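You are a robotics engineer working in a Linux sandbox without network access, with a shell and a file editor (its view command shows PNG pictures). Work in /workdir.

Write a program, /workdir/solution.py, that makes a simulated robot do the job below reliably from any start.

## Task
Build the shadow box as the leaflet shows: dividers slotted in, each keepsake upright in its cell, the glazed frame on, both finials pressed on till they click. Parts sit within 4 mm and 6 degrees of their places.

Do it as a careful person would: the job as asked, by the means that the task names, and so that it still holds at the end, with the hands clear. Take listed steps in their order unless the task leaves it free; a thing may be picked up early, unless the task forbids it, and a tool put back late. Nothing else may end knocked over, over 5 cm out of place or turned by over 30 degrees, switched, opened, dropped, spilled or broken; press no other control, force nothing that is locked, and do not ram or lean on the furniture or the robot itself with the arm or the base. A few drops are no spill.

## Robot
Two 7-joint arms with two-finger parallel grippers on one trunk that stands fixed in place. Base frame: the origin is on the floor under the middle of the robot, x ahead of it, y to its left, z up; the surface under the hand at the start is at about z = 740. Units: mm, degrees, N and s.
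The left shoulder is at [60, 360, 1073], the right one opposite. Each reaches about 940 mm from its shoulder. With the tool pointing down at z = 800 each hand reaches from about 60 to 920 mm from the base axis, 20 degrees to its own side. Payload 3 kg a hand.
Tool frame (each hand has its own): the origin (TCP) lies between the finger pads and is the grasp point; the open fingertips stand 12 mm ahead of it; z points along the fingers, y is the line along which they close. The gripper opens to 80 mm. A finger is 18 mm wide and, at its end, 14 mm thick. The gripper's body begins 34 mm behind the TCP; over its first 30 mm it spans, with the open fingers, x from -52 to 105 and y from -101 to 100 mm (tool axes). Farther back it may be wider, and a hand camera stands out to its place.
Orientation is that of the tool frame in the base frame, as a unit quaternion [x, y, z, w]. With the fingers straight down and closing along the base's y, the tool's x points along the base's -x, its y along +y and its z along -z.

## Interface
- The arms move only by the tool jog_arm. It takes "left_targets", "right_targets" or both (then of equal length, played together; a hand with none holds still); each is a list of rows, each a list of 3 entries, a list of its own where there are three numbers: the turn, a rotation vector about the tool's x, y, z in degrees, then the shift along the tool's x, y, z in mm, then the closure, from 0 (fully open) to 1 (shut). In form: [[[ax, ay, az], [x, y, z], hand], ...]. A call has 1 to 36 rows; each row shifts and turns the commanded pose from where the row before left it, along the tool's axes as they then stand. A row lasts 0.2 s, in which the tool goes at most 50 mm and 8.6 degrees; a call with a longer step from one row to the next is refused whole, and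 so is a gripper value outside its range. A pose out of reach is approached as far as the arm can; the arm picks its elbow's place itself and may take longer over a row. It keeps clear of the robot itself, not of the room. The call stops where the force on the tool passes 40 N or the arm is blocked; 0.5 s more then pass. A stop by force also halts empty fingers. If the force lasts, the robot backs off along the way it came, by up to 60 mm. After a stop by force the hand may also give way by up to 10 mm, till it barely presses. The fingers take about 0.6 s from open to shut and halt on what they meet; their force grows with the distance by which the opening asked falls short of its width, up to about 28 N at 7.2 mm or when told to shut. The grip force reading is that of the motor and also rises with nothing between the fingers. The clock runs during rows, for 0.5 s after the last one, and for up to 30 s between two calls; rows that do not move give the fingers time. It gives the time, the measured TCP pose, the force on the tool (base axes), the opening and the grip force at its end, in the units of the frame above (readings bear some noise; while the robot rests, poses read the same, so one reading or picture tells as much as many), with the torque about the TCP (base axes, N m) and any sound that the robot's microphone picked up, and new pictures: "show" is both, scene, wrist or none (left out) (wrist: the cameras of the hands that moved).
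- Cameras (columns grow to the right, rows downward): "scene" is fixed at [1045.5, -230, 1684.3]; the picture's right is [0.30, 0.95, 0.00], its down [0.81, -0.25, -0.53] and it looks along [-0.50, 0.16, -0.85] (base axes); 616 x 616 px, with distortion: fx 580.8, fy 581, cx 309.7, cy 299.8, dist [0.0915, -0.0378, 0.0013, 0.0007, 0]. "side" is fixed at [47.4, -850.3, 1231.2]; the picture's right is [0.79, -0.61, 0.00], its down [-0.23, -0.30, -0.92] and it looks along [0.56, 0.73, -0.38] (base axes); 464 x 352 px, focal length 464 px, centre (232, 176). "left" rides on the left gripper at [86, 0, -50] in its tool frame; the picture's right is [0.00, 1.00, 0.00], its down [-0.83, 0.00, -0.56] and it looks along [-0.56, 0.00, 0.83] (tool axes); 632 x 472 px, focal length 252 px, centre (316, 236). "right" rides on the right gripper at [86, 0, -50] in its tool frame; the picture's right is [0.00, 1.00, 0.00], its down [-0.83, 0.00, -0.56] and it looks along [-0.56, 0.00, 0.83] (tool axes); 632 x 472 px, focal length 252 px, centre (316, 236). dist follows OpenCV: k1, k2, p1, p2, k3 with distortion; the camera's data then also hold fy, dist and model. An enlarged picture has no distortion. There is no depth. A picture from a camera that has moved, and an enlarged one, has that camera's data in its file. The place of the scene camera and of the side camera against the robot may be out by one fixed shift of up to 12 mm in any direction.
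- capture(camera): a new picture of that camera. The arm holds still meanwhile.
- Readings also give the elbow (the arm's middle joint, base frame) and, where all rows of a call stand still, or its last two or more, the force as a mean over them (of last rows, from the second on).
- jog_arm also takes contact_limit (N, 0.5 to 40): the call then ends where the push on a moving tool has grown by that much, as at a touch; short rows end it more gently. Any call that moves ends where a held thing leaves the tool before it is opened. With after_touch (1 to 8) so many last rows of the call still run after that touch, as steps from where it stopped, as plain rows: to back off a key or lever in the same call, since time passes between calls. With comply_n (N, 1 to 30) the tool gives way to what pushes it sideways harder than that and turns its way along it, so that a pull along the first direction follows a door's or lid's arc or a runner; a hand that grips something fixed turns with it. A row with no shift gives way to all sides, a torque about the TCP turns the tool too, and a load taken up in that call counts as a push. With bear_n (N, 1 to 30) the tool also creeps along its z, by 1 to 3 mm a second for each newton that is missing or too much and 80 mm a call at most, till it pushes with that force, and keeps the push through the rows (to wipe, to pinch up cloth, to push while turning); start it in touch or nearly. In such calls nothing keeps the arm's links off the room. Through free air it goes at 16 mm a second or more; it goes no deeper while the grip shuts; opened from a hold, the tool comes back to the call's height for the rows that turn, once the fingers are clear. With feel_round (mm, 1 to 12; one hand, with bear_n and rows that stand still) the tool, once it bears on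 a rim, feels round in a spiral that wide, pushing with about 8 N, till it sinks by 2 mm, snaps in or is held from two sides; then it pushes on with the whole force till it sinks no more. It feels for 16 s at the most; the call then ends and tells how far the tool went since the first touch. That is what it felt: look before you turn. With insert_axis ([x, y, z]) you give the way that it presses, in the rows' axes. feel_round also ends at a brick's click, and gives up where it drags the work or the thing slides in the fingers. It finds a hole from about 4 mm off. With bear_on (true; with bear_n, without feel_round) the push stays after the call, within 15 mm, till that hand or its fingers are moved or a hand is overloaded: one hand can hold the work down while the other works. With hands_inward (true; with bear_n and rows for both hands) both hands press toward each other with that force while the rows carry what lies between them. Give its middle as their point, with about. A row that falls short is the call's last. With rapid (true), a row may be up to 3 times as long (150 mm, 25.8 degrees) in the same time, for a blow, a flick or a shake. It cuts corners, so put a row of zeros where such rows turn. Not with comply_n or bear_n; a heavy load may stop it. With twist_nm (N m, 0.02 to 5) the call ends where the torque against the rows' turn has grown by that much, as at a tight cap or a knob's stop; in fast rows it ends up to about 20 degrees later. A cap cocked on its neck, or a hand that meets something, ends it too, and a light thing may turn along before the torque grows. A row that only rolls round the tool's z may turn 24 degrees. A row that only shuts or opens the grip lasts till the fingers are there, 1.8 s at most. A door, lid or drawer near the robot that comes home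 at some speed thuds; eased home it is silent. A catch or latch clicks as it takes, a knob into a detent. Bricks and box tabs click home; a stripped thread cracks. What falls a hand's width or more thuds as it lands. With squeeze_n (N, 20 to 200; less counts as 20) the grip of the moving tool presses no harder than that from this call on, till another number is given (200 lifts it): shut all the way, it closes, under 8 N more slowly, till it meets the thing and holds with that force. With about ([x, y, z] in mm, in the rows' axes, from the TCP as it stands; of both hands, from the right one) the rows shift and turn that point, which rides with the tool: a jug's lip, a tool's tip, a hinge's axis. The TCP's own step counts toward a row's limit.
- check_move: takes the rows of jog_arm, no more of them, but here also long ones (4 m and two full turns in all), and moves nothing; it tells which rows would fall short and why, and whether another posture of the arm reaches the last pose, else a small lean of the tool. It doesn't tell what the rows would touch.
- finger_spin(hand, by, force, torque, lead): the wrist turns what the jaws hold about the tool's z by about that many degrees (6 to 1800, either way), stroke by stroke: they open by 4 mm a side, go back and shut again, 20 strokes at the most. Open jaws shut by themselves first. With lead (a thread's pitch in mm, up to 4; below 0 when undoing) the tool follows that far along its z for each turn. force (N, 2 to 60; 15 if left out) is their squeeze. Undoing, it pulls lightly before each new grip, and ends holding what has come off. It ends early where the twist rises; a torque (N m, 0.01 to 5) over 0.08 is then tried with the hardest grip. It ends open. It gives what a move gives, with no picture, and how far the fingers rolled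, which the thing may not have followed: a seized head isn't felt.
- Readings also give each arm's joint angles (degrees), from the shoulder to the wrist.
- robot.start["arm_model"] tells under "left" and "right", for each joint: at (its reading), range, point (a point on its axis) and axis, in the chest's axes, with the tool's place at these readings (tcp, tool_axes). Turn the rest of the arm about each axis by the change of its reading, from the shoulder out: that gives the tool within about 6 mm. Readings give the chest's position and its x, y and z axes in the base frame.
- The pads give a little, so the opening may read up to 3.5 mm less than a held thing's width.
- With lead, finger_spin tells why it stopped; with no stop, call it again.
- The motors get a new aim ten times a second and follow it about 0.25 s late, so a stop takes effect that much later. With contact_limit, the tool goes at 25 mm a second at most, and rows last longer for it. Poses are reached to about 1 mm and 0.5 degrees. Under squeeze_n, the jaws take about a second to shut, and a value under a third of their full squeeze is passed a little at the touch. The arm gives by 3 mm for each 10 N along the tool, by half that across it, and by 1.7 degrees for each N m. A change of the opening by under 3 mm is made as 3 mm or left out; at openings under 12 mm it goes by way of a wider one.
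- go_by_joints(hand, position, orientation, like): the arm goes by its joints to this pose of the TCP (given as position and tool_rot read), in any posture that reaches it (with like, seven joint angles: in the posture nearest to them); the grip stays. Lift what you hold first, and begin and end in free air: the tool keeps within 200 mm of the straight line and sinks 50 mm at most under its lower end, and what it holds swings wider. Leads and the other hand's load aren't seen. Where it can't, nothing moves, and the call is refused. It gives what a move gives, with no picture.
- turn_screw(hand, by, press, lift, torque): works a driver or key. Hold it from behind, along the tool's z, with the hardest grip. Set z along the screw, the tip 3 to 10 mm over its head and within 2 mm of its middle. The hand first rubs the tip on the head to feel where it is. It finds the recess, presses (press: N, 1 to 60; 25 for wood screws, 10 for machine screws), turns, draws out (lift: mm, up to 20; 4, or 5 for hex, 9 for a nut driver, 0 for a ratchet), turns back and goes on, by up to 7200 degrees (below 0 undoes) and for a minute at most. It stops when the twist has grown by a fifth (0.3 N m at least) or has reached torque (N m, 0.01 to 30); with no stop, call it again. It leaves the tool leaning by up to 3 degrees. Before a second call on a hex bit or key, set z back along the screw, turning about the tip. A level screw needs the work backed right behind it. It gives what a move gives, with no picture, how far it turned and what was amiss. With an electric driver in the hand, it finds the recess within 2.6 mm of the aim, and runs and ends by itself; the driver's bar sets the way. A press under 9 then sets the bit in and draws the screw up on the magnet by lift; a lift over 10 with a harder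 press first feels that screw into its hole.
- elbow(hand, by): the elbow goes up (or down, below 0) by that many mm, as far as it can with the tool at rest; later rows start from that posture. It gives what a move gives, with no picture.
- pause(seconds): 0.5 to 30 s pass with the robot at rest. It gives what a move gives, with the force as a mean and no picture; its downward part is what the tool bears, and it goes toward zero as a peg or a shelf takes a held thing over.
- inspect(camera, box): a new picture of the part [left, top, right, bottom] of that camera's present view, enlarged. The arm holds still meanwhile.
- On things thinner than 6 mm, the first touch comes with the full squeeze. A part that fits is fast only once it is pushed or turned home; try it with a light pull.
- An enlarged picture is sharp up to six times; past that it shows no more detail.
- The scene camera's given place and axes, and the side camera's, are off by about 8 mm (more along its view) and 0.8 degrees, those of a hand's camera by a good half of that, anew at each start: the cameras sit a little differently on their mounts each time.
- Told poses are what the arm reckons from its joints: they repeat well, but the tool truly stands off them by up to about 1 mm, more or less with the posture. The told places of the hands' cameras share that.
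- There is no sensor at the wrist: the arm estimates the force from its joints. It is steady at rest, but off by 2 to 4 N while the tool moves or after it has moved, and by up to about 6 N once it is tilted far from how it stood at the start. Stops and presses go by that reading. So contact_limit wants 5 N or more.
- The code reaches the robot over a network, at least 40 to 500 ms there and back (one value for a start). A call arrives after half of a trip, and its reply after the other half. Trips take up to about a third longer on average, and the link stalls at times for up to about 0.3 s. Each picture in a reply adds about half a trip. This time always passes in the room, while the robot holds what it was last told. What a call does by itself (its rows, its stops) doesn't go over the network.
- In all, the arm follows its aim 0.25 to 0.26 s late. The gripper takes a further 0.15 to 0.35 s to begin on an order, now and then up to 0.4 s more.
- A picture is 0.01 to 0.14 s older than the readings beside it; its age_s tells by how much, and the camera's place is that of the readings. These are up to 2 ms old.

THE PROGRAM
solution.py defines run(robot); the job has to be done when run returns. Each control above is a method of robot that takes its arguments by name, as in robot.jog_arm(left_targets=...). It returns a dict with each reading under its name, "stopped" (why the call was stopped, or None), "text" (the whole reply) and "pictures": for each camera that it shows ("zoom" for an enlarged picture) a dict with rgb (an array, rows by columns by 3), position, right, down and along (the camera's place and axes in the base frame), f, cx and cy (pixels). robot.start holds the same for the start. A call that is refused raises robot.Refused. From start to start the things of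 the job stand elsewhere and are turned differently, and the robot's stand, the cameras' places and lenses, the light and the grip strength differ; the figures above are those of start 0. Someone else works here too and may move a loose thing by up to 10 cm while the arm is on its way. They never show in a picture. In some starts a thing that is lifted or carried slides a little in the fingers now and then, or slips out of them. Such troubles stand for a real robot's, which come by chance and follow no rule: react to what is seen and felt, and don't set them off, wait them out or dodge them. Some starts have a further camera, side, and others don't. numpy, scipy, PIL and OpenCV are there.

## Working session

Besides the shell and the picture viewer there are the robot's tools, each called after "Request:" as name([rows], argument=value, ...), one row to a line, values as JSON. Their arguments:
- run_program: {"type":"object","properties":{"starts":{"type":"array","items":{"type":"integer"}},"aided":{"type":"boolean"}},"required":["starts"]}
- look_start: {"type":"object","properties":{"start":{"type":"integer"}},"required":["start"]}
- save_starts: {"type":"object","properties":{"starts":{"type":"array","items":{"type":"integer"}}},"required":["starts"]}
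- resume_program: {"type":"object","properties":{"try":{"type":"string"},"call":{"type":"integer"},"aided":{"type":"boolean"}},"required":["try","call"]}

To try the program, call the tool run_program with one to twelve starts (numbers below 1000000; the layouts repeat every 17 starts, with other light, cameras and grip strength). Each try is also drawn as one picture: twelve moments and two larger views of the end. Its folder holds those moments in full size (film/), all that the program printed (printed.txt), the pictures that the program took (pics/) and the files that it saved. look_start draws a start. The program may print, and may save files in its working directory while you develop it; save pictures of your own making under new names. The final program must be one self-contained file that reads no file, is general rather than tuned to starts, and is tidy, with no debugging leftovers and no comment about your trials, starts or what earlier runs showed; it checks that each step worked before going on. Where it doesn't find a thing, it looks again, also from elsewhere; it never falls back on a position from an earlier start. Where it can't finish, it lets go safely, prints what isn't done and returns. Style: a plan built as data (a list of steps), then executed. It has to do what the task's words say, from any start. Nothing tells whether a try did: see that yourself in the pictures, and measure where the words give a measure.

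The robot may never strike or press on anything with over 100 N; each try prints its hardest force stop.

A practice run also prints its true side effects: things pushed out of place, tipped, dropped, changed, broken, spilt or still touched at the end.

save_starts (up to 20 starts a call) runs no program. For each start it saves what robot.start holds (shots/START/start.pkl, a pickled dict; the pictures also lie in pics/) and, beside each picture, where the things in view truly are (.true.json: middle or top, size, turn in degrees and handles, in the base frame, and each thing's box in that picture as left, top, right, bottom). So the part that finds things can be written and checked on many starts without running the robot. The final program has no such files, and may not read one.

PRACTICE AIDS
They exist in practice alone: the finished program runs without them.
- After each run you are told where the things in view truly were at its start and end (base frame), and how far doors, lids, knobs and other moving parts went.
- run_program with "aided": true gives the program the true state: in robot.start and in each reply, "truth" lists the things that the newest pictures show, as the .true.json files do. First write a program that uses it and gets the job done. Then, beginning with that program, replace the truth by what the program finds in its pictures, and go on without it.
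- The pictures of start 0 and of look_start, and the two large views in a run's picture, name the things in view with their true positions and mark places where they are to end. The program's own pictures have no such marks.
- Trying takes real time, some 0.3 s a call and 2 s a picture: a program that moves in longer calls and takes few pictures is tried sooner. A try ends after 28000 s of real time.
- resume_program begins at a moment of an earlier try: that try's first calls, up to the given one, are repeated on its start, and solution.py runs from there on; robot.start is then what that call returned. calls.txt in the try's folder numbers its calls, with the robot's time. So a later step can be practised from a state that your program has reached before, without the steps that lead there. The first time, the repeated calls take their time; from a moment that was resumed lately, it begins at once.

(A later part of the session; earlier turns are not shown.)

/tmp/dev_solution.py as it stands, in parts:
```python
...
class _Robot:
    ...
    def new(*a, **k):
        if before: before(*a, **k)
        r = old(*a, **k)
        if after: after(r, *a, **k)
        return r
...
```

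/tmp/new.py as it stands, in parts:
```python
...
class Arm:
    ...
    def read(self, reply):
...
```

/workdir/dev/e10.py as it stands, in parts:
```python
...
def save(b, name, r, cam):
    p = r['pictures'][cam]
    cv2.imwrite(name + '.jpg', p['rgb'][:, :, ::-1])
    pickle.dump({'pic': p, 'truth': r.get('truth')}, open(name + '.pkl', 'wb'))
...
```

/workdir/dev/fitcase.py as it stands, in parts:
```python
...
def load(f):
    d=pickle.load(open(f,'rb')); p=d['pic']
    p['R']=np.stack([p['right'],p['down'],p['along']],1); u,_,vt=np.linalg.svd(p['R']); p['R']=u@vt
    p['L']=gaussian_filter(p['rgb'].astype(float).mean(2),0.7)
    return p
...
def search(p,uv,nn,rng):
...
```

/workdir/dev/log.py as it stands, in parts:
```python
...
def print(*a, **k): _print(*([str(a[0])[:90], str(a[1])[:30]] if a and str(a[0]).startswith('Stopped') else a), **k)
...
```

```bash
cd /workdir && cat dev/log.py; ls runs | tail -90 | tr '\n' ' '; f=$(ls runs/077*/log.txt | head -1); sed -n '/STEP 14/,$p' $f | cut -c1-220 | head -70
```

```text
# ================================================================ DEV ONLY
import pickle, time, traceback, functools
np.set_printoptions(suppress=True, precision=1, linewidth=200)
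_J = []; _F = None; _T = {}; _N = [0, 0.0]; _V = []; _SUM = []
def _log(*a): print(f'[{_N[0]}]', *a, file=_F, flush=True)
def _P(p): return 'None' if p is None else f'{p.p} yaw {p.yaw:.1f} tilt {p.tilt:.1f}'
class _Robot:
    def __init__(s, r): s._r = r; s.start = r.start; s.Refused = r.Refused; s._note(r.start)
    def _note(s, r):
        if r.get('truth'):
            _T['now'] = r['truth']
    def __getattr__(s, n):
        def f(**k):
            try: r = getattr(s._r, n)(**k)
            except s.Refused as e: _log('      REFUSED', n, str(e)[:300]); _SUM.append('REFUSED'); _N[0] += 1; raise
            _N[0] += 1; s._note(r)
            extra = [l.replace('the force on the tool changed by as much as was asked; the commanded pose now lies on the ', 'TOUCH ')[:300] for l in r['text'].split('\n') if not l.startswith(('left_', 'right_', 'chest', 'time_s', 'stops so')) and 'joints allow' not in l and l.strip()]
            if n == 'go_by_joints': _log('      UNWIND', _J[-1][2 + (k['hand'] == 'right')][3], r[k['hand'] + '_joint angles'], r[k['hand'] + '_position'], extra); _SUM.append('U')
            if n in ('jog_arm', 'elbow', 'go_by_joints'): _J.append((_N[0], n, *[(r[h + '_position'], r[h + '_tool_rot'], r[h + '_elbow'], r[h + '_joint angles']) for h in ('left', 'right')]))
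            if n == 'elbow': _log('      elbow', k, _J[-2][2 + (k['hand'] == 'right')][2], r[k['hand'] + '_elbow'], extra)
            if any('leant' in e for e in extra) and 'LEANT' not in _SUM: _SUM.append('LEANT')
            if n == 'jog_arm':
                h = 'left' if 'left_targets' in k else 'right'; o = {a: b for a, b in k.items() if 'targets' not in a}
                if extra or o: _log('      jog', h, o, r[h + '_position'], 'F', r[h + '_ft_force'], 'w', r[h + '_gripper_width'], extra)
            elif n == 'check_move' and any('short' in x for x in r): _log('      check', r['text'][:160].replace('\n', ' '))
            return r
        return f
_KEY = {'ink bottle': 'bottle', 'watch face': 'watch', 'cotton reel': 'reel', 'china knob': 'knob', 'glazed frame': 'frame', 'long divider': 'teal', 'short divider': 'yellow'}
def _truth(kind, pose):
    ts = [t for t in _T.get('now', []) if _KEY.get(kind.name, kind.name) in t['name']]
    if not ts or pose is None: return ''
    m = pose(kind.middle if kind is not CASE else (0, 9.5, 26.5)); t = min(ts, key=lambda t: np.linalg.norm(m - t['centre']))
    return f"ERR {m - t['centre']} true tilt {t['tilt']} yaw {t['yaw']}"
def _wrap(owner, name, after=None, before=None):
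    old = owner[name] if isinstance(owner, dict) else getattr(owner, name)
    def new(*a, **k):
        if before: before(*a, **k)
        r = old(*a, **k)
        if after: after(r, *a, **k)
        return r
    if isinstance(owner, dict): owner[name] = new
    else: setattr(owner, name, new)
def _vinit(r, v, picture, arm):
    p = dict(picture); p['png'] = cv2.imencode('.png', p.pop('rgb'))[1]; v.n = _N[0]
    v.rec = dict(pic=p, n=_N[0], hand=arm.name, tool=(v.tool.p, v.tool.R), opening=v.opening, load=v.load, truth=_T.get('now')); _V.append(v.rec)
_wrap(View, '__init__', _vinit)
_wrap(Setback, '__init__', lambda r, s, *a: (_log('  SETBACK', *a), _SUM.append(f'{_N[0]}:' + str(a[0]).replace('the ', '')[:40])))
_wrap(globals(), 'calibrate', lambda r, arm, *a: _log('  calibrate', arm.name, _P(r[0]), f'q {r[1]:.2f}', r[2].p, r[3].round(2).tolist()))
_FITS = []
def _fe(r, kind, pose, views, reach, *a, **k):
    _log('    edges', kind.name, [v.n for v in views], 'shift', r[0].p - pose.p, f'{r[0].yaw - pose.yaw:.2f} tilt {r[0].tilt:.1f} q {r[1]:.2f}', _truth(kind, r[0]))
    _FITS.append(dict(kind=kind.name, start=(pose.p, pose.R), end=(r[0].p, r[0].R), views=[v.n for v in views], reach=reach))
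_wrap(globals(), 'fit_edges', _fe)
def _fr(r, patches, pose, reach, *a):
    kind = patches[0].kind
    _log('    round', kind.name, [p.view.n for p in patches], 'shift', r(kind.middle) - pose(kind.middle), f'tilt {r.tilt:.0f} like', np.array([p.likeness(r) for p in patches]), _truth(kind, r))
    _FITS.append(dict(kind=kind.name, start=(pose.p, pose.R), end=(r.p, r.R), views=[p.view.n for p in patches], reach=reach, known=[(t.kind.name, t.pose.p, t.pose.R) for t in _T['b'].scene.known()]))
_wrap(globals(), 'fit_round', _fr)
def _fd(r, patches, pose):
    kind = patches[0].kind
    _log('    divider', kind.name, [p.view.n for p in patches], 'shift', r(kind.middle) - pose(kind.middle), _P(r), 'like', np.array([p.likeness(r) for p in patches]), _truth(kind, r))
_wrap(globals(), 'fit_fallen', _fd)
_wrap(Builder, 'take_over', lambda r, s, t, tr: _log('  handed', [(a.name, a.elbow, a.joints) for a in s.arms]), lambda s, t, tr: _SUM.append(f'{_N[0]}:relay'))
_wrap(Surveyor, '__init__', lambda r, s, *a: _T.__setitem__('b', s))
_wrap(Surveyor, 'assign', lambda r, s, t, *a: _log('  assign', t.kind.name, r, _P(t.pose)))
_wrap(Builder, 'slide', lambda r, s, t: (_log('  SLIDE', t.kind.name, r), r and _SUM.append(f'{_N[0]}:slide')), lambda s, t: _log('  slide from', s.scene.case.pose.inverse(t.middle), round(t.pose.tilt)))
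_wrap(Builder, 'set_aside', before=lambda s, t, *a: (_log('  ASIDE', t.kind.name), _SUM.append(f'{_N[0]}:aside {t.kind.name}')))
_wrap(Surveyor, 'examine', lambda r, s, t, *a, **k: _log('  examined', t.kind.name, _P(t.pose), _truth(t.kind, t.pose)))
_wrap(Builder, 'misplacement', lambda r, s, t, p: r[0] < 28 and _log('  misplacement', np.array(r)))
_wrap(Map, 'seek_newcomer', lambda r, m, k, g, e: _log('  newcomer', k.name, [v.n for v in e], [v.n for v in m.views], *[f'| {sc:.2f} {p.p} {_truth(k, p)}' for sc, p in r]))
_wrap(Builder, 'still_slotted', lambda r, s, d: r or (_log('  NOT SLOTTED', d.place.p), _SUM.append('NOT SLOTTED')))
_wrap(globals(), 'shows_hub', lambda r, v, p: _log('    hub', v.n, r))
def _state(s):
    return dict(arms={a.name: (a.mount.p, a.mount.R, a.white_balance, a.zeros) for a in s.arms}, mat=s.scene.mat and (s.scene.mat.p, s.scene.mat.R),
                things=[[q and (q.p, q.R) for q in (t.pose, t.place)] for t in (s.scene.case, s.scene.rack, *s.scene.parts)])
_STATES = {}
def _step(s, step):
    i = PLAN.index(step) if step in PLAN else 13; _log('STEP', i, step)
    if i in _STATES: _SUM.append(f'{_N[0]}:redo {step.kind.name[:6]}')
    _STATES.setdefault(i, (_N[0], _state(s)))
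_wrap(Surveyor, 'shift_of', lambda r, s, t, v: _log('    shift_of', t.kind.name, r[:2] if r[2] < 9 else 'UNSEEN'))
_wrap(Surveyor, 'settle', lambda r, s, k, ps, p: _log('    settle', len(ps), _P(r), 'up ratio', round(evidence(ps, r) / (1e-9 + evidence(ps, p)), 3)))
_wrap(Builder, 'carry_out', before=_step)
_wrap(Builder, 'pick_up', lambda r, s, t, tr: _log('  picked', f'w {tr.arm.opening}', 'short', tr.arm.load.pose.inverse.p - tr.grip.pose.p),
      lambda s, t, tr: _log('  transfer', tr.arm.name, f'cost {tr.cost:.1f} open {tr.opening} drop {tr.drop}', 'grip', tr.grip.pose.p, 'pick', tr.pick.p, tr.arm.attitude(tr.pick), 'put', tr.put.p, tr.arm.attitude(tr.put)))
_wrap(Builder, 'align', lambda r, s, arm, g: _log('    align', arm.measured.p - g.p, (arm.attitude(arm.measured) - arm.attitude(g)).round(2).tolist(), 'aim', arm.aim.p - g.p))
def _final(rb):
    b = _T['b']; T = rb.capture(camera='scene')['truth']; c = [t for t in T if 'case' in t['name']]
    if not c or not b.scene.case.pose: return _SUM.insert(0, 'NO CASE SEEN')
    c = c[0]; C = Pose.level(*c['centre'][:2], 748, wrapped(c['yaw'], b.scene.case.pose.yaw, 180)) @ Pose((0, -9.5, 0)); out = []
    for st in PLAN:
        g = (C @ st.place)(st.kind.middle); ts = [t for t in T if _KEY.get(st.kind.name, st.kind.name) in t['name']]
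        if not ts: out.append(st.kind.name[:6] + '?'); continue
        t = min(ts, key=lambda t: np.linalg.norm(g - t['centre'])); e = t['centre'] - g
        _log('FINAL', st.kind.name, e, t['tilt'])
        if 2.5 < np.linalg.norm(e) < 60 or (t['tilt'] > 3 and np.linalg.norm(e) < 60): out.append(f"{st.kind.name[:6]}{e}t{t['tilt']}")
    _SUM.insert(0, 'FINAL ' + ' '.join(out))
_run = run
_print = print
def print(*a, **k): _print(*([str(a[0])[:90], str(a[1])[:30]] if a and str(a[0]).startswith('Stopped') else a), **k)
RESUME = None
#RESUME#
def run(robot):
    global _F, PLAN
    _F = open('log.txt', 'w'); t0 = time.time(); _T['now'] = None; _T.pop('now')
    if RESUME:
        _, first, LAST, n, st, HOME = min(pickle.loads(RESUME), key=lambda r: np.abs(r[0] - np.r_[robot.start['time_s'], robot.start['left_position'], robot.start['right_position']][:len(r[0])]).sum()); _N[0] = n
        def bearings(s):
            for a in s.arms: a.mount = Pose(*st['arms'][a.name][:2]); a.white_balance = st['arms'][a.name][2]; a.zeros = (*st['arms'][a.name], np.zeros(7))[3]
            s.scene.mat = Pose(*st['mat'])
            for t, (p, q) in zip((s.scene.case, s.scene.rack, *s.scene.parts), st['things']): t.pose, t.place = p and Pose(*p), q and Pose(*q)
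            s.todo = PLAN[first:LAST + 1]; s.scene.frame.home = Pose(*HOME) if HOME else None
            if 'HOOK' in globals(): HOOK(s)
        Surveyor.get_bearings = bearings
    try:
        rb = _Robot(robot)
        if RESUME: rb.start = dict(robot.pause(seconds=0.5), pictures={h: robot.capture(camera=h)['pictures'][h] for h in ('left', 'right')})
        _run(rb)
        if 'now' in _T: _final(rb)
    except Exception: _log(traceback.format_exc()); print(traceback.format_exc()[-600:])
    finally:
        pickle.dump(dict(views=_V, joints=_J, fits=_FITS, states=_STATES, end=_state(_T['b'])), open('log.pkl', 'wb'))
        pickle.dump(dict(states=_STATES), open('states.pkl', 'wb'))
        print(f'{time.time() - t0:.0f}s cpu {time.process_time():.0f}s n {_N[0]}', '; '.join(_SUM)[:330])
070_start237 070_start238 070_start239 070_start240 070_start241 070_start242 072_start233 073_start203 073_start233 074_start223 074_start233 075_start243 075_start244 075_start245 075_start246 075_start247 075_start248 075_start249 075_start250 075_start251 075_start252 075_start253 075_start254 076_start244 076_start246 076_start247 076_start248 076_start253 076_start254 077_start255 077_start256 078_start300 078_start301 078_start302 078_start303 078_start304 078_start306 078_start307 078_start308 079_start309 079_start310 079_start311 079_start312 079_start313 079_start314 079_start315 079_start316 080_start308 080_start313 080_start314 080_start315 081_start300 081_start301 081_start302 082_start257 082_start258 082_start259 082_start260 082_start261 082_start262 082_start263 082_start264 082_start265 082_start266 082_start267 082_start268 083_start259 083_start264 083_start269 083_start270 083_start271 083_start272 083_start273 083_start274 083_start275 083_start276 083_start277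 083_start278 084_start271 084_start277 084_start279 084_start280 084_start281 084_start282 084_start283 084_start284 084_start285 084_start286 084_start287 084_start288 ls: cannot access 'runs/077*/log.txt': No such file or directory
```

```bash
cd /workdir; ls runs/*/log.txt | wc -l; f=$(ls runs/078*/log.txt | head -1); sed -n '/STEP 14/,$p' $f | grep -v "edges\|round\|settle" | cut -c1-260 | head -50; cat > dev/t_finlog.py <<'EOF'
import glob,re,numpy as np
np.set_printoptions(suppress=True,precision=1,linewidth=200)
for f in sorted(glob.glob('runs/*/log.txt')):
    T=open(f).read()
    if 'STEP 14' not in T: continue
    L=T[T.index('STEP 14'):].split('\n'); cur=None; res=[]
    for l in L:
        if 'transfer' in l:
            put=np.array(re.search(r'put \[(.*?)\]',l)[1].split(),float); att=np.array(re.search(r'put \[.*?\] \[(.*?)\]',l)[1].split(),float); cur=[put,att,l.split()[2],[],False]; res.append(cur)
        elif 'picked' in l and cur: cur[4]=True; cur.append(l.split('picked')[1])
        elif 'jog' in l and cur and cur[4] and 'contact_limit' in l:
            lim=re.search(r"contact_limit': (\d+)",l)[1]
            if lim=='5': cur=None; continue
            p=np.array(re.search(r'\} \[(.*?)\]',l)[1].split(','),float); F=np.array(re.search(r'F \[(.*?)\]',l)[1].split(','),float)
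            cur[3].append(f"L{lim} {p-cur[0]} F{F.round()}{' T' if 'TOUCH' in l else ''}{' SNAP' if 'snap' in l or 'click' in l else ''}")
        elif 'examined' in l: cur=None
    for r in res:
        if r[0][2]>790 and len(r[3])>1: print(re.sub(' +',' ',f"{f[5:17]} {r[2]} {r[1].round()} {' | '.join(r[3])}"))
EOF
python dev/t_finlog.py | tail -40
```

```text
156
[989] STEP 14 press on the finial at (103, 0)
[998]   examined finial [ 371.8 -147.1  747.7] yaw 0.0 tilt 0.0 ERR [-0.2 -0.1  0.2] true tilt 0 yaw 91.0
[1004]   transfer right cost 1.1 open 29 drop 0 grip [ 0.   0.  15.5] pick [ 371.8 -147.1  763.2] [0. 0. 0. 0.] put [ 536.1 -151.1  810. ] [ 0.   0.   0.  -0.7]
[1008]     align [ 0.1  0.1 -0. ] [0.0, -0.11, 0.0, 0.23] aim [0. 0. 0.]
[1009]     shift_of finial [-0.2  0. ]
[1010]       jog right {'contact_limit': 7} [372.0, -146.7, 763.0] F [-0.8, -0.7, -0.5] w 29.3 []
[1012]   picked w 14.1 short [ 0.2  0.  -0.2]
[1018] DROPPED finial cell [103.    0.   46.5] [(array([103.1, -36. ,  54. ]), 0)]
[1018]   SETBACK SLIP 14
[1025]   examined glazed frame [537.5 -48.4 782. ] yaw -90.7 tilt 0.0 ERR [-0.5 -0.4 -0.2] true tilt 0 yaw -91.0
[1040]   newcomer finial [1002, 1004] [1038, 1040] | 0.92 [ 500.9 -150.6  784. ] ERR [ 0.9  0.4 -9.5] true tilt 0 yaw 90.0 | 0.45 [ 500.9 -124.6  820.6] ERR [ 0.9 26.4 27.1] true tilt 0 yaw 90.0
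[1047]   examined finial [ 499.9 -151.   794. ] yaw 0.0 tilt 0.0 ERR [-0.1  0.   0.5] true tilt 0 yaw 90.0
[1053]   transfer right cost 0.0 open 29 drop 0 grip [ 0.   0.  15.5] pick [ 499.9 -151.   809.5] [0. 0. 0. 0.] put [ 536.3 -151.4  810. ] [-0.  -0.   0.  -0.7]
[1058]     align [-0.8  0.4 -1. ] [0.12, 0.11, -0.0, -0.46] aim [0. 0. 0.]
[1059]     shift_of finial [ 0.2 -0.2]
[1060]       jog right {'contact_limit': 7} [499.8, -150.3, 808.9] F [-1.9, 0.1, 1.8] w 28.9 []
[1062]   picked w 14.1 short [-0.1  0.  -0.3]
[1068]     align [-0.3  0.2 -0.1] [-0.34, 0.23, 0.0, -0.11] aim [0. 0. 0.]
[1069]       jog right {'contact_limit': 7} [536.0, -150.7, 810.8] F [-0.9, 1.3, 2.5] w 14.1 []
[1076]   examined glazed frame [537.2 -48.7 782. ] yaw -90.7 tilt 0.0 ERR [-0.8 -0.7 -0.2] true tilt 0 yaw -91.0
[1083]   examined finial [ 536.2 -151.4  795.7] yaw 0.0 tilt 0.0 ERR [ 0.2 -0.4  0.2] true tilt 0 yaw 90.0
[1083]   misplacement [0.4 1.2]
[1088]     align [-0.1  0.2  0.2] [0.11, 0.23, -0.0, 0.23] aim [0. 0. 0.]
[1089]       jog right {'contact_limit': 5} [536.3, -151.7, 824.9] F [-0.5, 0.7, 0.9] w 0.0 ["stopped in row 6 (right hand): TOUCH row's line, as far along as the tool got"]
[1090]       jog right {'bear_n': 20} [537.4, -150.9, 823.4] F [-4.3, -2.7, 21.5] w 0.0 ['heard: snap']
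[1091] STEP 15 press on the finial at (-103, 0)
[1102]   examined finial [ 342.3 -367.9  747.2] yaw 0.0 tilt 0.0 ERR [-194.7 -216.9  -47.3] true tilt 0 yaw 91.0
[1105]       elbow {'hand': 'right', 'by': 250} [122.9, -384.9, 1392.1] [122.9, -384.9, 1392.1] ['right hand out of reach, approached as far as the arm can: row 1']
[1111]   transfer right cost 7.8 open 29 drop 0 grip [ 1.3  0.  16.1] pick [ 343.5 -367.9  763.3] [ 0.  8. -0.  0.] put [539.8  54.3 810.6] [ 0.1  8.  -0.  -0.7]
[1117]     align [ 0.5  0.4 -0.1] [0.35, -0.09, 0.0, -0.11] aim [0. 0. 0.]
[1118]     shift_of finial [ 0.1 -0.4]
[1119]       jog right {'contact_limit': 7} [344.1, -367.6, 763.5] F [2.6, 1.0, -1.9] w 28.9 []
[1121]   picked w 13.3 short [0.5 0.  0.3]
[1128]     align [0.3 0.7 0.5] [-0.04, -0.43, 0.0, -0.15] aim [0. 0. 0.]
[1129]       jog right {'contact_limit': 7} [540.6, 55.0, 811.0] F [0.2, 2.1, 0.8] w 13.3 []
[1136]   examined glazed frame [537.4 -48.5 782. ] yaw -90.7 tilt 0.0 ERR [-0.6 -0.5 -0.2] true tilt 0 yaw -91.0
[1143]   examined finial [538.8  54.2 796.3] yaw 0.0 tilt 0.0 ERR [  1.8 205.2   1.8] true tilt 0 yaw 91.0
[1143]   misplacement [0.4 1.8]
[1145]       elbow {'hand': 'right', 'by': 250} [171.9, -329.1, 1378.0] [172.9, -329.0, 1378.0] ['right hand out of reach, approached as far as the arm can: row 1']
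[1152]     align [-0.1 -0.2 -0.3] [0.34, -0.23, 0.0, -0.34] aim [0. 0. 0.]
[1153]       jog left {'contact_limit': 5} [539.2, 53.9, 824.8] F [-0.5, 0.0, 1.9] w 0.0 ["stopped in row 7 (left hand): TOUCH row's line, as far along as the tool got"]
[1154]       jog left {'bear_n': 20} [540.1, 53.8, 823.3] F [-4.7, 3.2, 20.5] w 0.0 ['heard: snap']
[1160] FINAL long divider [-0.5 -0.7 -0.5] 0
[1160] FINAL long divider [-0.5 -0.7 -0.5] 0
[1160] FINAL short divider [ 0.1 -1.2 -0.5] 0
[1160] FINAL short divider [ -1.1 -67.2  -0.5] 0
[1160] FINAL ink bottle [-0.3 -1.2 -0.5] 0
[1160] FINAL watch face [ 0.5 -1.2 -0.5] 0
[1160] FINAL cotton reel [-0.6 -1.1 -0.5] 0
[1160] FINAL thimble [ 0.7 -0.2  0. ] 0
025_start144 right [ 0. -0. 0. 1.] L7 [0.4 0.1 6.6] F[-2. -1. 4.] T | L12 [-0.3 -0.5 6.5] F[-1. 2. 4.] | L12 [0.6 1.4 6.4] F[-2. -1. 7.] | L7 [0.3 1.7 6.5] F[-2. -1. 1.] T | L12 [ 0.4 -2.9 5.8] F[-3. -3. 5.] | L12 [ 0.8 -2.5 5.8] F[-2. -5. 5.] T | L7 [ 0.4 -2.2 6.2] F[-1. -2. 1.] T | L7 [-220.5 -272.9 -54.5] F[-2. -1. 4.]
025_start144 right [ 0. -0. 0. 1.] L7 [0.2 0.2 6.3] F[-2. -1. 2.] T | L12 [-1.5 -1.8 5.6] F[-1. -1. 2.] | L12 [-0.6 -0.8 6. ] F[-3. -2. 8.] | L7 [-1. -0.8 6. ] F[-2. -0. 4.] T | L12 [0.9 0.2 6. ] F[-7. -5. 5.] | L12 [1. 0. 5.9] F[-3. -2. 6.] T | L7 [1.1 0.3 6. ] F[-2. -2. 4.] T | L7 [-221.6 -277.1 -54.3] F[-2. -1. 2.]
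025_start144 right [ 0. -0. 0. 1.] L7 [-0.5 -0.6 6.8] F[-2. -1. 3.] T | L12 [-2.4 -0.9 6.8] F[-0. 0. 5.] | L12 [-1.5 0.8 6.6] F[ 0. -0. 11.] | L7 [-1.8 0.8 6.6] F[-0. -1. 4.] T | L12 [1.7 0.8 6.7] F[-3. -2. 5.] | L12 [-0.4 -0.5 6.4] F[-3. -4. 10.] | L7 [-0.8 -0.5 6.5] F[-2. -1. 3.] T | L7 [-222.1 -280.8 -54.2] F[-0. -1. 2.] T
025_start144 right [ 0. -16. 0. 1.] L7 [0. 0. 7.1] F[-1. -0. 1.] T | L12 [-0.5 -0.9 7. ] F[ 0. -0. 4.] | L12 [ 0. -0.4 6.9] F[-2. -3. 9.] | L7 [-0.4 -0.4 6.7] F[-2. -2. 1.] T | L12 [3.7 0.7 7.1] F[-2. -1. 4.] T | L7 [3.3 0.6 7. ] F[-1. -1. 2.] T | L7 [-215.7 -284.3 -56.1] F[-2. -1. 2.] T
025_start144 right [ 0. -0. 0. 0.] L7 [0.2 0.7 7.1] F[-1. -1. 3.] T | L12 [-0.4 -1.6 6.9] F[-2. -0. 5.] | L12 [ 1. -0.8 6.6] F[-1. -3. 8.] | L7 [ 1. -1.2 6.6] F[ 0. -2. 2.] T | L12 [-0.2 0.3 7. ] F[-3. -2. 5.] | L12 [0.4 1. 7. ] F[ 1. -3. 4.] T | L7 [0.3 1. 7. ] F[-1. -2. 3.] T | L7 [-223.8 -286.7 -53.7] F[-3. -1. 2.] T
025_start147 right [ 0. 40. -0. -0.] L7 [0.8 0.1 4.9] F[2. 1. 0.] T | L12 [-0.2 -0.4 5.4] F[2. 0. 0.] | L12 [ 1.7 -0.3 3.1] F[ 6. -1. 2.] | L7 [ 1.2 -0.5 -0.9] F[ 5. -2. 3.]
025_start149 right [ 0. 0. -0. -2.] L7 [-0.3 0.2 6.3] F[-0. -1. 1.] T | L12 [-1.5 -2.1 5.7] F[ 0. -0. -0.] | L12 [-0.6 -0.9 2. ] F[ 1. 0. -0.] | L7 [-0.9 -1. 0.7] F[-0. 1. 2.] T
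042_start170 right [0. 0. 0. 1.] L7 [0. 0.6 5.4] F[ 1. -1. 1.] T | L12 [-1.5 -0.9 5.4] F[ 1. -1. 2.] | L12 [-1. 0.3 5.2] F[-0. -3. 7.] | L7 [-1.1 0.4 5.2] F[ 1. -2. 1.] T | L12 [1.7 0.7 3.9] F[ 1. -2. 0.] | L12 [-0.4 0. 1.3] F[ 0. -2. -0.] | L7 [0.2 0. 0.1] F[-0. -2. 4.]
042_start173 right [ 0. 0. 0. -1.] L7 [-0.5 -0.4 5.1] F[-2. -1. 2.] T | L12 [ 0.2 -1. 4.8] F[-0. -1. 2.] | L12 [0.1 0.6 1.6] F[-2. 2. 1.] | L7 [ 0.2 1. -0.6] F[-5. 2. 5.]
042_start178 right [ 0. -0. 0. 2.] L7 [0.7 0.4 5.7] F[0. 0. 1.] T | L12 [0.1 0.4 5.8] F[-0. 3. 3.] | L12 [1.5 0.6 5.7] F[ 0. -2. 8.] | L7 [1.3 0.7 5.8] F[0. 0. 1.] T | L12 [2.7 1.7 5.3] F[ 0. -1. 3.] | L12 [0.5 0.5 5.3] F[-3. -2. 9.] | L7 [0.4 0.4 5.3] F[-0. -0. 0.] T | L7 [-47.9 -76.4 -47.6] F[0. 0. 2.]
042_start180 right [-0. 0. 0. -1.] L7 [ 0.3 -0.6 4.9] F[-1. -3. 2.] T | L12 [-0.3 -0.9 4.1] F[-0. 0. -0.] | L12 [-0.2 0.4 0.9] F[-3. -1. 1.] | L7 [ 0. 0.4 -0.5] F[-3. -0. 3.]
043_start187 right [ 0. -0. 0. 1.] L7 [-0.1 -0.2 5.6] F[0. 1. 1.] T | L12 [ 0. -0.6 5.4] F[2. 1. 1.] | L12 [ 0.6 -0.3 2.2] F[2. 0. 1.] | L7 [0.9 0.1 0.3] F[ 0. -0. 4.]
043_start189 right [ 0. 0. -0. 0.] L7 [1.4 0. 5. ] F[ 1. -1. 3.] T | L12 [-1. -1.3 4.8] F[0. 0. 5.] | L12 [ 1.1 -0.1 4.8] F[ 1. -0. 10.] | L7 [ 1. -0.3 4.9] F[ 2. -1. 4.] T | L12 [2.1 0.7 4.5] F[ 2. -2. 4.] | L12 [0.7 0.6 3.4] F[3. 1. 6.] | L7 [ 0.2 0.8 -0.5] F[4. 2. 4.] T
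043_start192 right [ 0. -0. 0. 1.] L7 [ 0.2 -0.5 4.6] F[ 1. 1. -1.] T | L12 [ 0.6 -1.2 3.6] F[1. 2. 0.] | L12 [ 0.6 -0.8 0.9] F[ 0. -2. 2.] | L7 [ 0.8 -0.8 0.8] F[-2. -2. 7.]
049_start194 right [-0. 0. 0. -1.] L7 [-0.2 -0.3 4.9] F[0. 0. 0.] T | L12 [-0.2 -0.2 4.4] F[-1. -0. 2.] | L12 [0.6 0.9 1.7] F[ 0. -1. 1.] | L7 [0.7 0.9 1.1] F[ 0. -0. 2.] T
049_start195 right [-0. -0. 0. -1.] L7 [-1.1 -0.6 6.5] F[ 2. -1. 1.] T | L12 [-1.1 -1.3 6.5] F[ 0. -1. -0.] | L12 [-0.4 0.5 3.4] F[-1. 1. -2.] | L7 [-0.6 0.7 1. ] F[-1. 1. 3.]
049_start195 right [ 0. -0. 0. -1.] L7 [0.3 0.2 6.4] F[ 2. -1. -1.] T | L12 [-1. -1.2 6.5] F[1. 1. 1.] | L12 [ 0.7 -0.3 6.4] F[-1. -2. 6.] | L7 [ 0.7 -0.4 6.3] F[-1. -2. 12.] | L12 [-0.9 1.1 5.3] F[2. 2. 0.] | L12 [ 0. -0.1 2. ] F[ 2. -0. -1.] | L7 [ 0.5 -0.1 1.1] F[ 1. -0. 5.]
049_start196 right [ 0. -8. 0. 1.] L7 [1.4 0.3 6.2] F[-2. -0. 0.] T | L12 [-0.3 -1.3 6.2] F[-1. -0. -0.] | L12 [0.5 0.1 4.5] F[-2. -0. 0.] | L7 [0.2 0.1 3.9] F[-1. -0. -0.] T | L12 [ 2.9 -0.1 4.7] F[-7. -3. 4.] | L12 [ 0.8 -0.7 1.8] F[-0. -2. -0.] | L7 [ 0.8 -0.8 0.9] F[-2. -2. 3.]
049_start198 right [ 0. -0. 0. 1.] L7 [1.2 0.3 6.4] F[ 2. -1. -1.] T | L12 [-0.6 -2. 5.2] F[ 2. 0. -1.] | L12 [-0.1 -0.8 2.3] F[ 2. -1. -1.] | L7 [ 0. -1. 0.7] F[ 1. -0. -1.] T
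049_start198 right [-0. 8. 0. 1.] L7 [0.1 0.4 6. ] F[ 2. -0. 0.] T | L12 [-0.6 -2.5 6.2] F[1. 1. 0.] | L12 [ 0.2 -1.1 4.9] F[ 3. -1. 1.] | L7 [ 0.4 -1.4 0.6] F[ 5. -0. 1.]
049_start202 right [ 0. -8. 0. 1.] L7 [-0.2 -0.1 5.5] F[ 1. -4. 1.] T | L12 [-1.8 -0.8 6.1] F[ 1. -1. 2.] | L12 [-0.6 0.9 4.5] F[-1. -2. -0.] | L7 [-0.4 0.5 2.2] F[ 0. -1. 2.]
049_start203 left [-0. -0. 0. 2.] L7 [-1. -1.2 6.6] F[ 2. -2. -0.] T | L12 [-3.4 0. 6.6] F[2. 0. 4.] | L12 [-2.3 0.5 6.4] F[ 0. -1. 9.] | L7 [-2.5 0.5 6.4] F[ 0. -1. 2.] T | L12 [-0.2 1.6 5.4] F[-0. -3. -1.] | L12 [-2.5 0.7 2.6] F[0. 1. 0.] | L7 [-2.3 0.9 1. ] F[-1. -0. 5.]
049_start204 right [ 0. -0. 0. 0.] L7 [0.3 0.1 4.9] F[-0. 0. 1.] T | L12 [-0.9 -1.7 4.5] F[0. 1. 2.] | L12 [-0.4 -0.3 1.9] F[1. 0. 1.] | L7 [-0.7 -0.1 -0.3] F[-0. 0. 2.] T
049_start204 right [ 0. 0. -0. 1.] L7 [1. 0.7 4.4] F[-1. -0. 2.] T | L12 [ 1.3 -0.2 3.4] F[ 0. -0. 2.] | L12 [2. 1.1 1.5] F[ 1. -1. 4.] | L7 [2.3 1.3 1.3] F[-1. -2. 8.]
062_start206 right [ 0. -0. 0. 1.] L7 [0.1 0.1 6.2] F[ 0. -1. -0.] T | L12 [-0.1 -1.9 5.3] F[1. 0. 2.] | L12 [ 0.3 -0.8 2.3] F[ 2. -4. 1.] | L7 [ 0.5 -1. 0.8] F[ 1. -2. 2.] T
062_start207 right [-0. 0. 0. -1.] L7 [0.4 0.4 5.3] F[1. 2. 1.] T | L12 [-1.5 -1.1 5.4] F[-2. 2. 2.] | L12 [-0.9 -0.1 5.3] F[-4. 0. 7.] | L7 [-0.5 0. 5.4] F[-1. 2. 0.] T | L12 [0.8 1.4 4.6] F[-3. 2. 3.] | L12 [-1. -0.2 1.1] F[-2. 2. 1.] | L7 [-0.6 -0.3 0. ] F[-2. 3. 1.] T
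062_start213 right [ 0. -8. 0. 2.] L7 [-0.1 0.3 5.9] F[-0. -0. 0.] T | L12 [-1.8 -1.4 6.1] F[ 1. -0. 1.] | L12 [-2.1 0. 5.8] F[-2. -3. 4.] | L7 [-2.5 0. 5.8] F[-2. -2. 2.] T | L12 [1. 0. 5.3] F[0. 1. 1.] | L12 [0.8 0.2 3.1] F[ 0. -1. 2.] | L7 [ 1.3 -0.1 0.5] F[-1. -1. 4.]
062_start213 right [ 0. -0. 0. 2.] L7 [0.1 0.1 6.7] F[0. 0. 1.] T | L12 [0.6 0.3 6.5] F[3. 2. 2.] | L12 [0.6 0.3 3.1] F[ 0. -2. 1.] | L7 [0.9 0.3 0.9] F[-1. -1. 2.] T
062_start214 right [-0. 8. 0. 0.] L7 [1.1 0.4 5.1] F[ 1. -1. -1.] T | L12 [ 0.3 -1.6 5.4] F[ 1. 1. -2.] | L12 [0.4 0.5 4.9] F[-1. 0. 3.] | L7 [0.7 0.7 4.8] F[-2. -2. 9.] | L12 [-1.1 -2. 5.7] F[ 2. 2. -1.] | L12 [-0.6 0.9 4.9] F[1. 0. 2.] | L7 [0. 1.2 5. ] F[0. 1. 6.] | L7 [-186.8 -432.3 -46.6] F[ 0. 2. -1.] T
062_start214 right [-0. 8. 0. 0.] L7 [1.3 0.1 5.8] F[ 1. 1. -1.] T | L12 [-0.1 -1.1 6.1] F[ 1. 1. -1.] | L12 [ 0.9 -0.4 5.1] F[ 3. -1. 0.] | L7 [ 0.7 -1.2 1.3] F[ 4. -2. -2.]
062_start215 right [-0. -0. 0. -1.] L7 [0.4 0. 5.3] F[ 0. -1. 0.] T | L12 [-0.3 -0.9 4.1] F[ 1. -0. 0.] | L12 [-0.1 -0.6 1.4] F[ 1. -3. 0.] | L7 [ 0.1 -0.8 -0.2] F[ 1. -2. 2.] T
065_start226 right [ 0. -0. 0. 1.] L7 [ 0.2 -0.3 4.5] F[ 2. -1. -1.] T | L12 [-0.1 -1.3 4.4] F[1. 0. 0.] | L12 [ 0.5 -0.3 1.4] F[ 2. -2. 0.] | L7 [ 0.6 -0.3 1. ] F[ 3. -2. 1.] T
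065_start226 right [ 0. -0. 0. 1.] L7 [0.1 1.1 6.8] F[ 2. -0. 2.] T | L12 [-0.4 -1. 6.3] F[ 4. 0. -1.] | L12 [ 0.3 -0.4 2.6] F[ 2. -0. 1.] | L7 [ 0.6 -0.1 1.5] F[ 2. -1. 1.] T
065_start228 right [ 0. -0. 0. -0.] L7 [2. 1.4 4.8] F[ 2. -0. -3.] T | L12 [1.7 1.4 4. ] F[ 1. -1. -3.] | L12 [1.9 2.3 1.5] F[ 2. -2. -3.] | L7 [2.1 2.4 1.1] F[ 0. -3. 2.]
074_start223 right [ 0. -0. 0. 2.] L7 [1.1 0.9 4.7] F[-2. 2. 1.] T | L12 [ 0.2 -1. 4.8] F[-1. 3. 3.] | L12 [0.2 0.3 4.6] F[-3. 2. 6.] | L7 [0.4 0.4 4.6] F[-1. 3. 2.] T | L12 [3.3 0.6 3.3] F[-2. 3. 1.] | L12 [ 0.5 -0.4 0.7] F[-2. 3. -0.] | L7 [ 0.5 -0.2 -0.9] F[-3. 2. 3.]
076_start246 right [-0. -0. 0. -0.] L7 [0.9 0.5 6.5] F[1. 3. 1.] T | L12 [ 0. -0.7 6.3] F[1. 4. 1.] | L12 [ 0.9 -0.1 2.5] F[ 3. 1. -0.] | L7 [1.1 0.3 1. ] F[0. 0. 1.] T
076_start247 right [-0. 0. 0. 0.] L7 [0.5 1. 4.9] F[-1. 1. 1.] T | L12 [-0.1 -1.1 3.8] F[-1. 0. -1.] | L12 [ 0.7 -0.4 0.7] F[-0. -2. -1.] | L7 [ 0.9 -0.4 -0.4] F[-2. -4. 3.]
076_start254 left [ 0. -0. 0. -1.] L7 [2. 0.1 5.1] F[ 1. 0. -0.] T | L12 [ 1.2 -0.3 4.3] F[2. 1. 0.] | L12 [1. 0.7 1.4] F[ 1. -0. -0.] | L7 [1.6 0.6 0.8] F[-1. -0. 4.]
078_start303 right [ 0. 0. 0. -1.] L7 [-0.7 1.1 5.5] F[-1. 0. -0.] T | L12 [-1.6 -0.7 5.3] F[-1. 0. 1.] | L12 [-0.8 0.2 2.2] F[-0. 0. -0.] | L7 [-0.3 0.4 -0.1] F[ 0. -1. 3.]
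078_start304 right [ 0. 0. 0. -0.] L7 [-0.1 0.7 6.8] F[1. 2. 2.] T | L12 [-1.8 -1.6 6.9] F[-0. 3. 2.] | L12 [-1.3 -0.6 3.4] F[-0. 1. 0.] | L7 [-0.7 -0.6 1.1] F[-2. -2. 5.]
```

```bash
cd /workdir && cat > dev/story.py <<'EOF'
"""story.py run: compact list of what each group of pictures looked at"""
import sys,glob,json,numpy as np
for D in sys.argv[1:]:
    d='/workdir/runs/'+D
    fs=sorted((f for f in glob.glob(d+'/pics/*.png') if not f.split('/')[-1].startswith('000')),key=lambda f:int(f.split('/')[-1].split('_')[0]))
    out=[]; last=None
    for f in fs[22:]:
        j=json.load(open(f[:-4]+'.json')); p=np.array(j['position']); a=np.array(j['along']); n=int(f.split('/')[-1].split('_')[0])
        c=np.array(j['right'])*(316-j['cx'])/j['f']+np.array(j['down'])*(236-j['cy'])/j['f']+a
        t=(p+c*(765-p[2])/c[2])[:2]
        k='C' if 'zoom' not in f and p[2]<960 else 'W' if 'zoom' not in f else 'b' if j['f']<600 else 'g' if j['f']<930 else 'r'
        if last and last[0]==k and (k=='W' or np.linalg.norm(last[1]-t)<(70 if k=='b' else 30)): out[-1]+='+'
        else: out.append(f"{n}{k}" + (f"({t[0]:.0f},{t[1]:.0f})" if k in 'rC' else ''))
        last=k,t
    print(D,' '.join(out),'\n')
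EOF
python dev/story.py 084_start280 084_start288 084_start282 084_start287
```

```text
084_start280 82b+ 89b+ 96C(678,246) 102C(668,-47) 118b+++ 129b+ 136b+ 146C(646,247) 152C(609,-46) 167b+++ 178b+ 185b+ 195C(714,247) 200C(633,-83) 218b+ 223b+ 229b+ 235b+ 245C(748,264) 250C(617,-18) 267b+++ 279r(464,189)++ 289b+ 295g 300C(697,-116) 309b+ 315r(703,-121)++ 324r(534,240)++ 333b+ 341g 346b+ 353r(531,235)++ 359b+ 364W+ 369r(540,295)++ 378b+ 387g 392C(682,-50) 404b+ 409r(691,-50)++ 416r(423,36)+++ 428b+ 436g 441C(686,16) 453b+ 458r(699,14)++ 466r(455,274)++ 475b+ 481g 486C(630,-112) 496b+ 504r(643,-121)++ 511r(435,-291)++ 519b+ 528g 533C(630,-44) 544b+ 549r(642,-52)+++ 560r(500,104)++ 570b+ 578g 583C(632,19) 595b+ 600r(640,15)++ 608r(492,328)++ 616b+ 624g 629C(578,-118) 640b+ 647r(585,-121)++ 655r(449,-54)++ 663b+ 671g 676C(576,-46) 687b+ 693r(586,-54)++ 700r(413,-108)+++ 711b+ 717g 722C(565,14) 732b+ 737r(582,14)++ 744b+ 749b+ 757b+ 764C(590,-437) 782b+++ 792r(587,-121)+++ 802b+ 810C(730,-67) 827b+ 832b+ 837r(586,-119)++ 844b+ 849b+ 858b+ 866C(590,-438) 882b+++ 893r(422,-332)+++ 907b+ 916g 921C(625,-154) 932b+ 937r(669,-177)+ 942r(670,-129) 956r(649,301)+++ 965W+ 970r(713,80)++++ 981r(742,62)++++ 995W+++++++ 1023r(725,-154)++ 1030r(414,-225)+++ 1043g 1058b+ 1063r(515,-230)+++ 1076g 1082b+ 1088r(515,-229)++++ 1116b+ 1121r(556,-272)++++ 1134b+ 1139g 1144C(635,52) 1155b+ 1160r(673,51)++ 

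084_start288 83b+ 90b+ 98C(777,347) 104C(767,55) 120b+++ 133b+ 139b+ 147C(743,347) 153C(706,55) 168b+++ 180b+ 187b+ 194C(810,347) 199C(732,17) 217b+++ 229b+ 235b+ 245C(844,363) 254b+ 261b++ 269W+ 274b++ 287b+++ 316b++ 329b+++ 352b++ 365b+++ 392b++ 405b+++ 429b++ 441b+ 479C(662,82) 495b+++ 508r(514,165)+++ 524b+ 530g 535C(807,-16) 545b+ 550r(799,-17)++ 557r(593,81)++ 568b+ 573g 578C(793,49) 589b+ 594r(788,50)++ 602r(536,73)++ 610b+ 618g 623C(795,115) 634b+ 640r(792,113)++ 648r(685,481)+ 654b+ 660g 665C(735,-15) 677b+ 682r(734,-19)++ 691r(583,-256)++ 699b+ 709g 714C(731,53) 725b+ 730r(736,51)++ 739r(633,515)+ 749g 785b+ 790r(593,53)++ 800b+ 808g 813C(730,119) 825b+ 830r(732,112)++ 838r(624,357)++ 846b+ 855g 860C(682,-20) 872b+ 877r(677,-21)++ 885r(610,277)++ 893b+ 902g 907C(674,48) 918b+ 924r(674,45)++ 932r(515,294)+++ 943b+ 951g 956C(660,111) 966b+ 971r(670,113)++ 979b+ 986b+ 992b+ 1000C(668,-268) 1013b+++ 1023r(581,-16)+++ 1034b+ 1042g 1047C(729,-55) 1058b+ 1063r(763,-74)++ 1079r(537,-206)+++ 1093b+ 1099g 1104C(730,151) 1115b+ 1121r(751,131)++ 

084_start282 82b+ 89b+ 99C(578,298) 105C(568,5) 121b+++ 134b+ 140b+ 148C(544,298) 154C(510,6) 169b+++ 182b+ 188b+ 198C(612,297) 204C(536,-33) 221b+++ 233b+ 239b+ 249C(647,314) 254C(518,34) 271b+++ 286r(393,414)+ 292b+ 302g 307C(597,-66) 317b+ 322r(589,-64)++ 330r(414,239)++ 339b+ 345g 350C(585,-1) 362b+ 367r(585,6)++ 376r(323,-239)+++ 391b+ 396g 406b+ 411r(443,-96)++ 417b+ 422r(436,-91)++ 430W+ 435r(394,-110)++++ 457g 465b+ 471r(411,-105)++++ 488g 506b+ 512r(397,-158)++ 520b+ 528g 534C(595,64) 545b+ 550r(601,69)++ 561r(444,365)++ 571b+ 578g 583C(528,-72) 592b+ 597r(531,-63)++ 607r(413,-348)++ 615b+ 624g 629C(530,-6) 641b+ 646r(540,-6)++ 655r(397,303)++ 664b+ 670g 675C(533,61) 687b+ 692r(532,68)++ 700r(336,307)++ 709b+ 718g 724C(465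,-67) 735b+ 740r(473,-63)++ 748r(399,165)++ 759b+ 769g 774C(475,-3) 784b+ 789r(473,3)++ 796r(309,59)++ 803r(322,68) 807b+ 816g 821C(470,66) 830b+ 835r(472,73)++ 842b+ 849b+ 855b+ 862C(467,-319) 877b+++ 887r(431,-261)+++ 897b+ 902g 907C(523,-105) 919b+ 924r(565,-132)++ 940r(348,-328)+++ 956b+ 966g 971C(538,99) 987b+ 992r(566,73)++ 

084_start287 84b+ 91b+ 102C(743,304) 108C(768,12) 122b+++ 134b+ 140b+ 150C(776,248) 156C(710,-46) 170b+++ 181b+ 188b+ 198C(810,238) 204C(745,-83) 221b+ 226b+ 232b+ 238b+ 248C(841,263) 253C(720,-18) 270b+++ 281r(513,121)+++ 296b+ 303g 308C(794,-119) 318b+ 323r(790,-112)++ 333b+ 339g 344C(794,-117) 356b+ 361r(789,-111)++ 370r(584,314)++ 379b+ 388g 393b+ 400r(580,306)++ 406b+ 412W+ 417r(603,326)++ 426b+++ 442r(622,337)++ 451b+ 457g 462C(806,-60) 472b+ 477r(795,-44)++ 485r(587,137)++ 494b+ 502g 510b+ 515r(587,132)++ 524b+ 531g 536C(803,15) 547b+ 553r(793,15)++ 561r(623,251)++ 569b+ 578g 584C(749,-119) 594b+ 601r(730,-111)++ 608r(594,88)++ 617b+ 625g 630C(730,-56) 641b+ 647r(729,-43)++ 656r(574,250)++ 664b+ 673g 679C(731,19) 690b+ 695r(735,18)++ 703r(669,305)++ 711b+ 721g 726C(676,-116) 737b+ 744r(672,-111)++ 751r(507,-292)+++ 767b+ 775g 780C(671,-55) 792b+ 797r(672,-45)++ 804r(550,13)++ 812b+ 820g 825C(668,15) 837b+ 842r(668,23)++ 849b+ 854b+ 863b+ 869C(642,-409) 885b 887b 890b 892b 895r(737,-174)+++ 905b 907b 911g 916C(725,-154) 931b 933b 936r(752,-166)++ 952r(559,-302)+++ 967b 969b 976g 981C(729,52) 992b 994b 997r(755,43)++ 
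```

View /workdir/runs/084_start280/film.png

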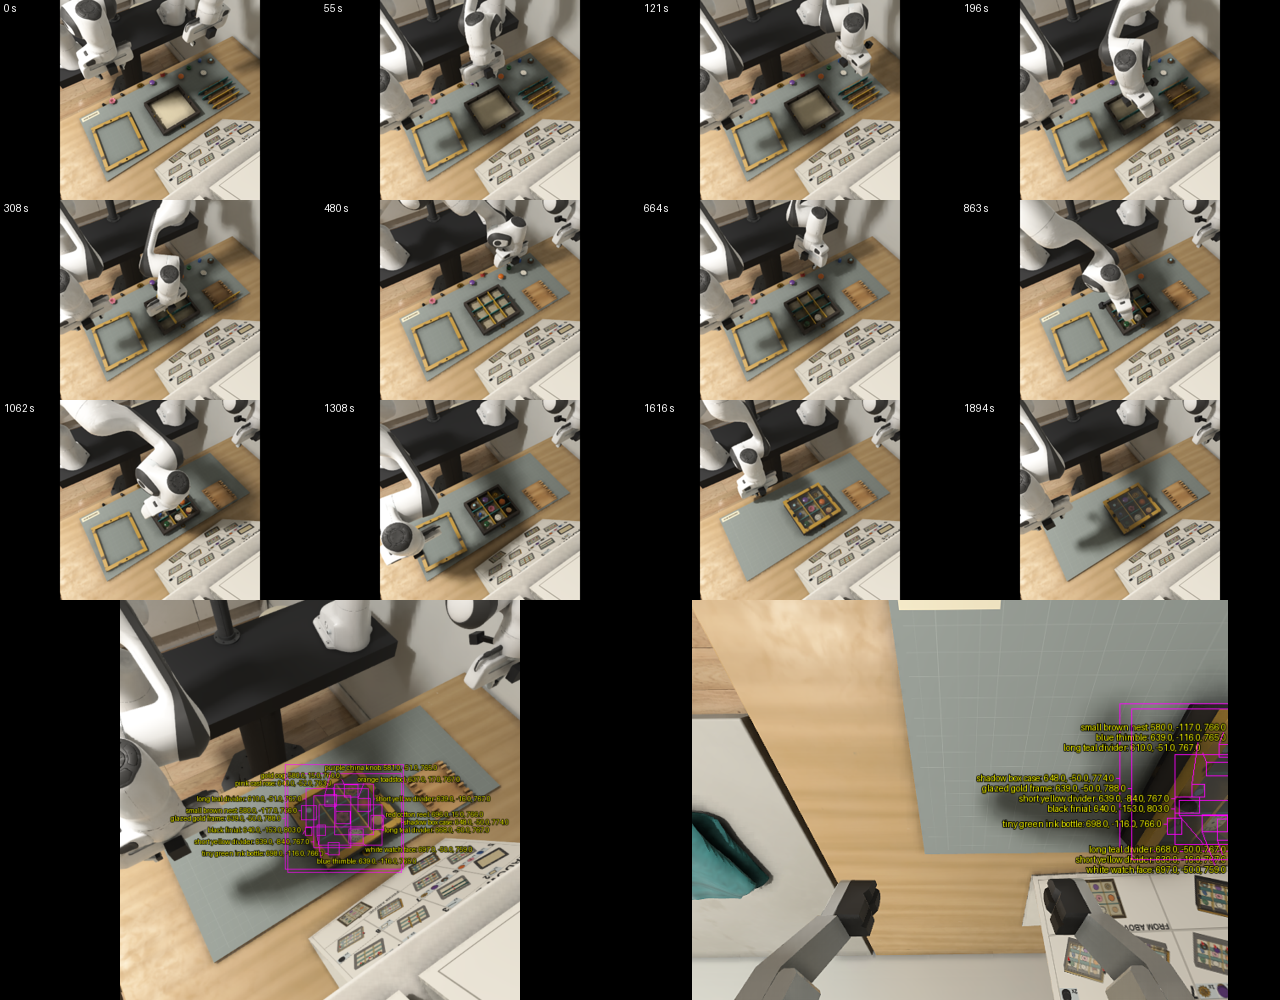

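```bash
cd /workdir && cat > dev/sheet.py <<'EOF'
"""sheet.py run first last [first last ...]"""
import sys,glob,numpy as np
from PIL import Image,ImageDraw
d='/workdir/runs/'+sys.argv[1]; R=list(map(int,sys.argv[2:])); num=lambda f:int(f.split('/')[-1].split('_')[0])
fs=[f for f in sorted(glob.glob(d+'/pics/*.png'),key=num) if any(a<=num(f)<=b for a,b in zip(R[::2],R[1::2]))]
W=6; out=Image.new('RGB',(W*232,174*((len(fs)+W-1)//W)))
for i,f in enumerate(fs):
    t=Image.open(f).convert('RGB').resize((232,174)); ImageDraw.Draw(t).text((3,3),str(num(f)),fill='yellow'); out.paste(t,(232*(i%W),174*(i//W)))
out.save('/tmp/m.png')
EOF
python dev/sheet.py 084_start280 792 800 1030 1144; sed -n 985,1085p runs/084_start280/calls.txt | awk '{d=$2-p; p=$2; printf "%s:%.1f%s ", $1,d,substr($4,1,3)}'
```

```text
985:1628.7jog 986:2.9jog 987:1.5jog 988:1.4jog 989:1.5jog 990:1.7jog 991:1.6jog 992:1.9jog 993:0.1che 994:3.3jog 995:0.1ins 996:2.6jog 997:0.1ins 998:0.5che 999:2.6jog 1000:0.1ins 1001:2.2jog 1002:0.1ins 1003:2.1jog 1004:0.2ins 1005:3.7jog 1006:0.2ins 1007:30.2che 1008:4.9jog 1009:1.5jog 1010:1.4jog 1011:1.6jog 1012:1.5jog 1013:0.1ins 1014:1.0jog 1015:1.0jog 1016:0.2che 1017:4.3jog 1018:0.1ins 1019:2.5jog 1020:0.2ins 1021:0.4che 1022:1.4elb 1023:2.8jog 1024:0.1ins 1025:2.2jog 1026:0.1ins 1027:2.1jog 1028:0.2ins 1029:3.7jog 1030:0.2ins 1031:1.3elb 1032:5.4jog 1033:0.2ins 1034:30.2che 1035:5.8jog 1036:1.5jog 1037:2.0jog 1038:1.5jog 1039:1.2jog 1040:4.3jog 1041:0.8jog 1042:2.9jog 1043:1.4jog 1044:1.5jog 1045:1.5jog 1046:1.4jog 1047:1.5jog 1048:1.8jog 1049:0.2che 1050:3.2jog 1051:0.2ins 1052:2.5jog 1053:0.1ins 1054:0.4che 1055:2.9jog 1056:0.1ins 1057:2.2jog 1058:0.1ins 1059:2.1jog 1060:0.2ins 1061:3.7jog 1062:0.1ins 1063:1.3elb 1064:5.5jog 1065:0.2ins 1066:2.4che 1067:0.1che 1068:4.7jog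 1069:0.1ins 1070:2.5jog 1071:0.2ins 1072:4.5jog 1073:1.5jog 1074:0.1ins 1075:2.4jog 1076:1.6jog 1077:1.3jog 1078:4.2jog 1079:0.2cap 1080:0.9jog 1081:1.7jog 1082:1.4jog 1083:1.4jog 1084:1.5jog 1085:1.8jog 
```

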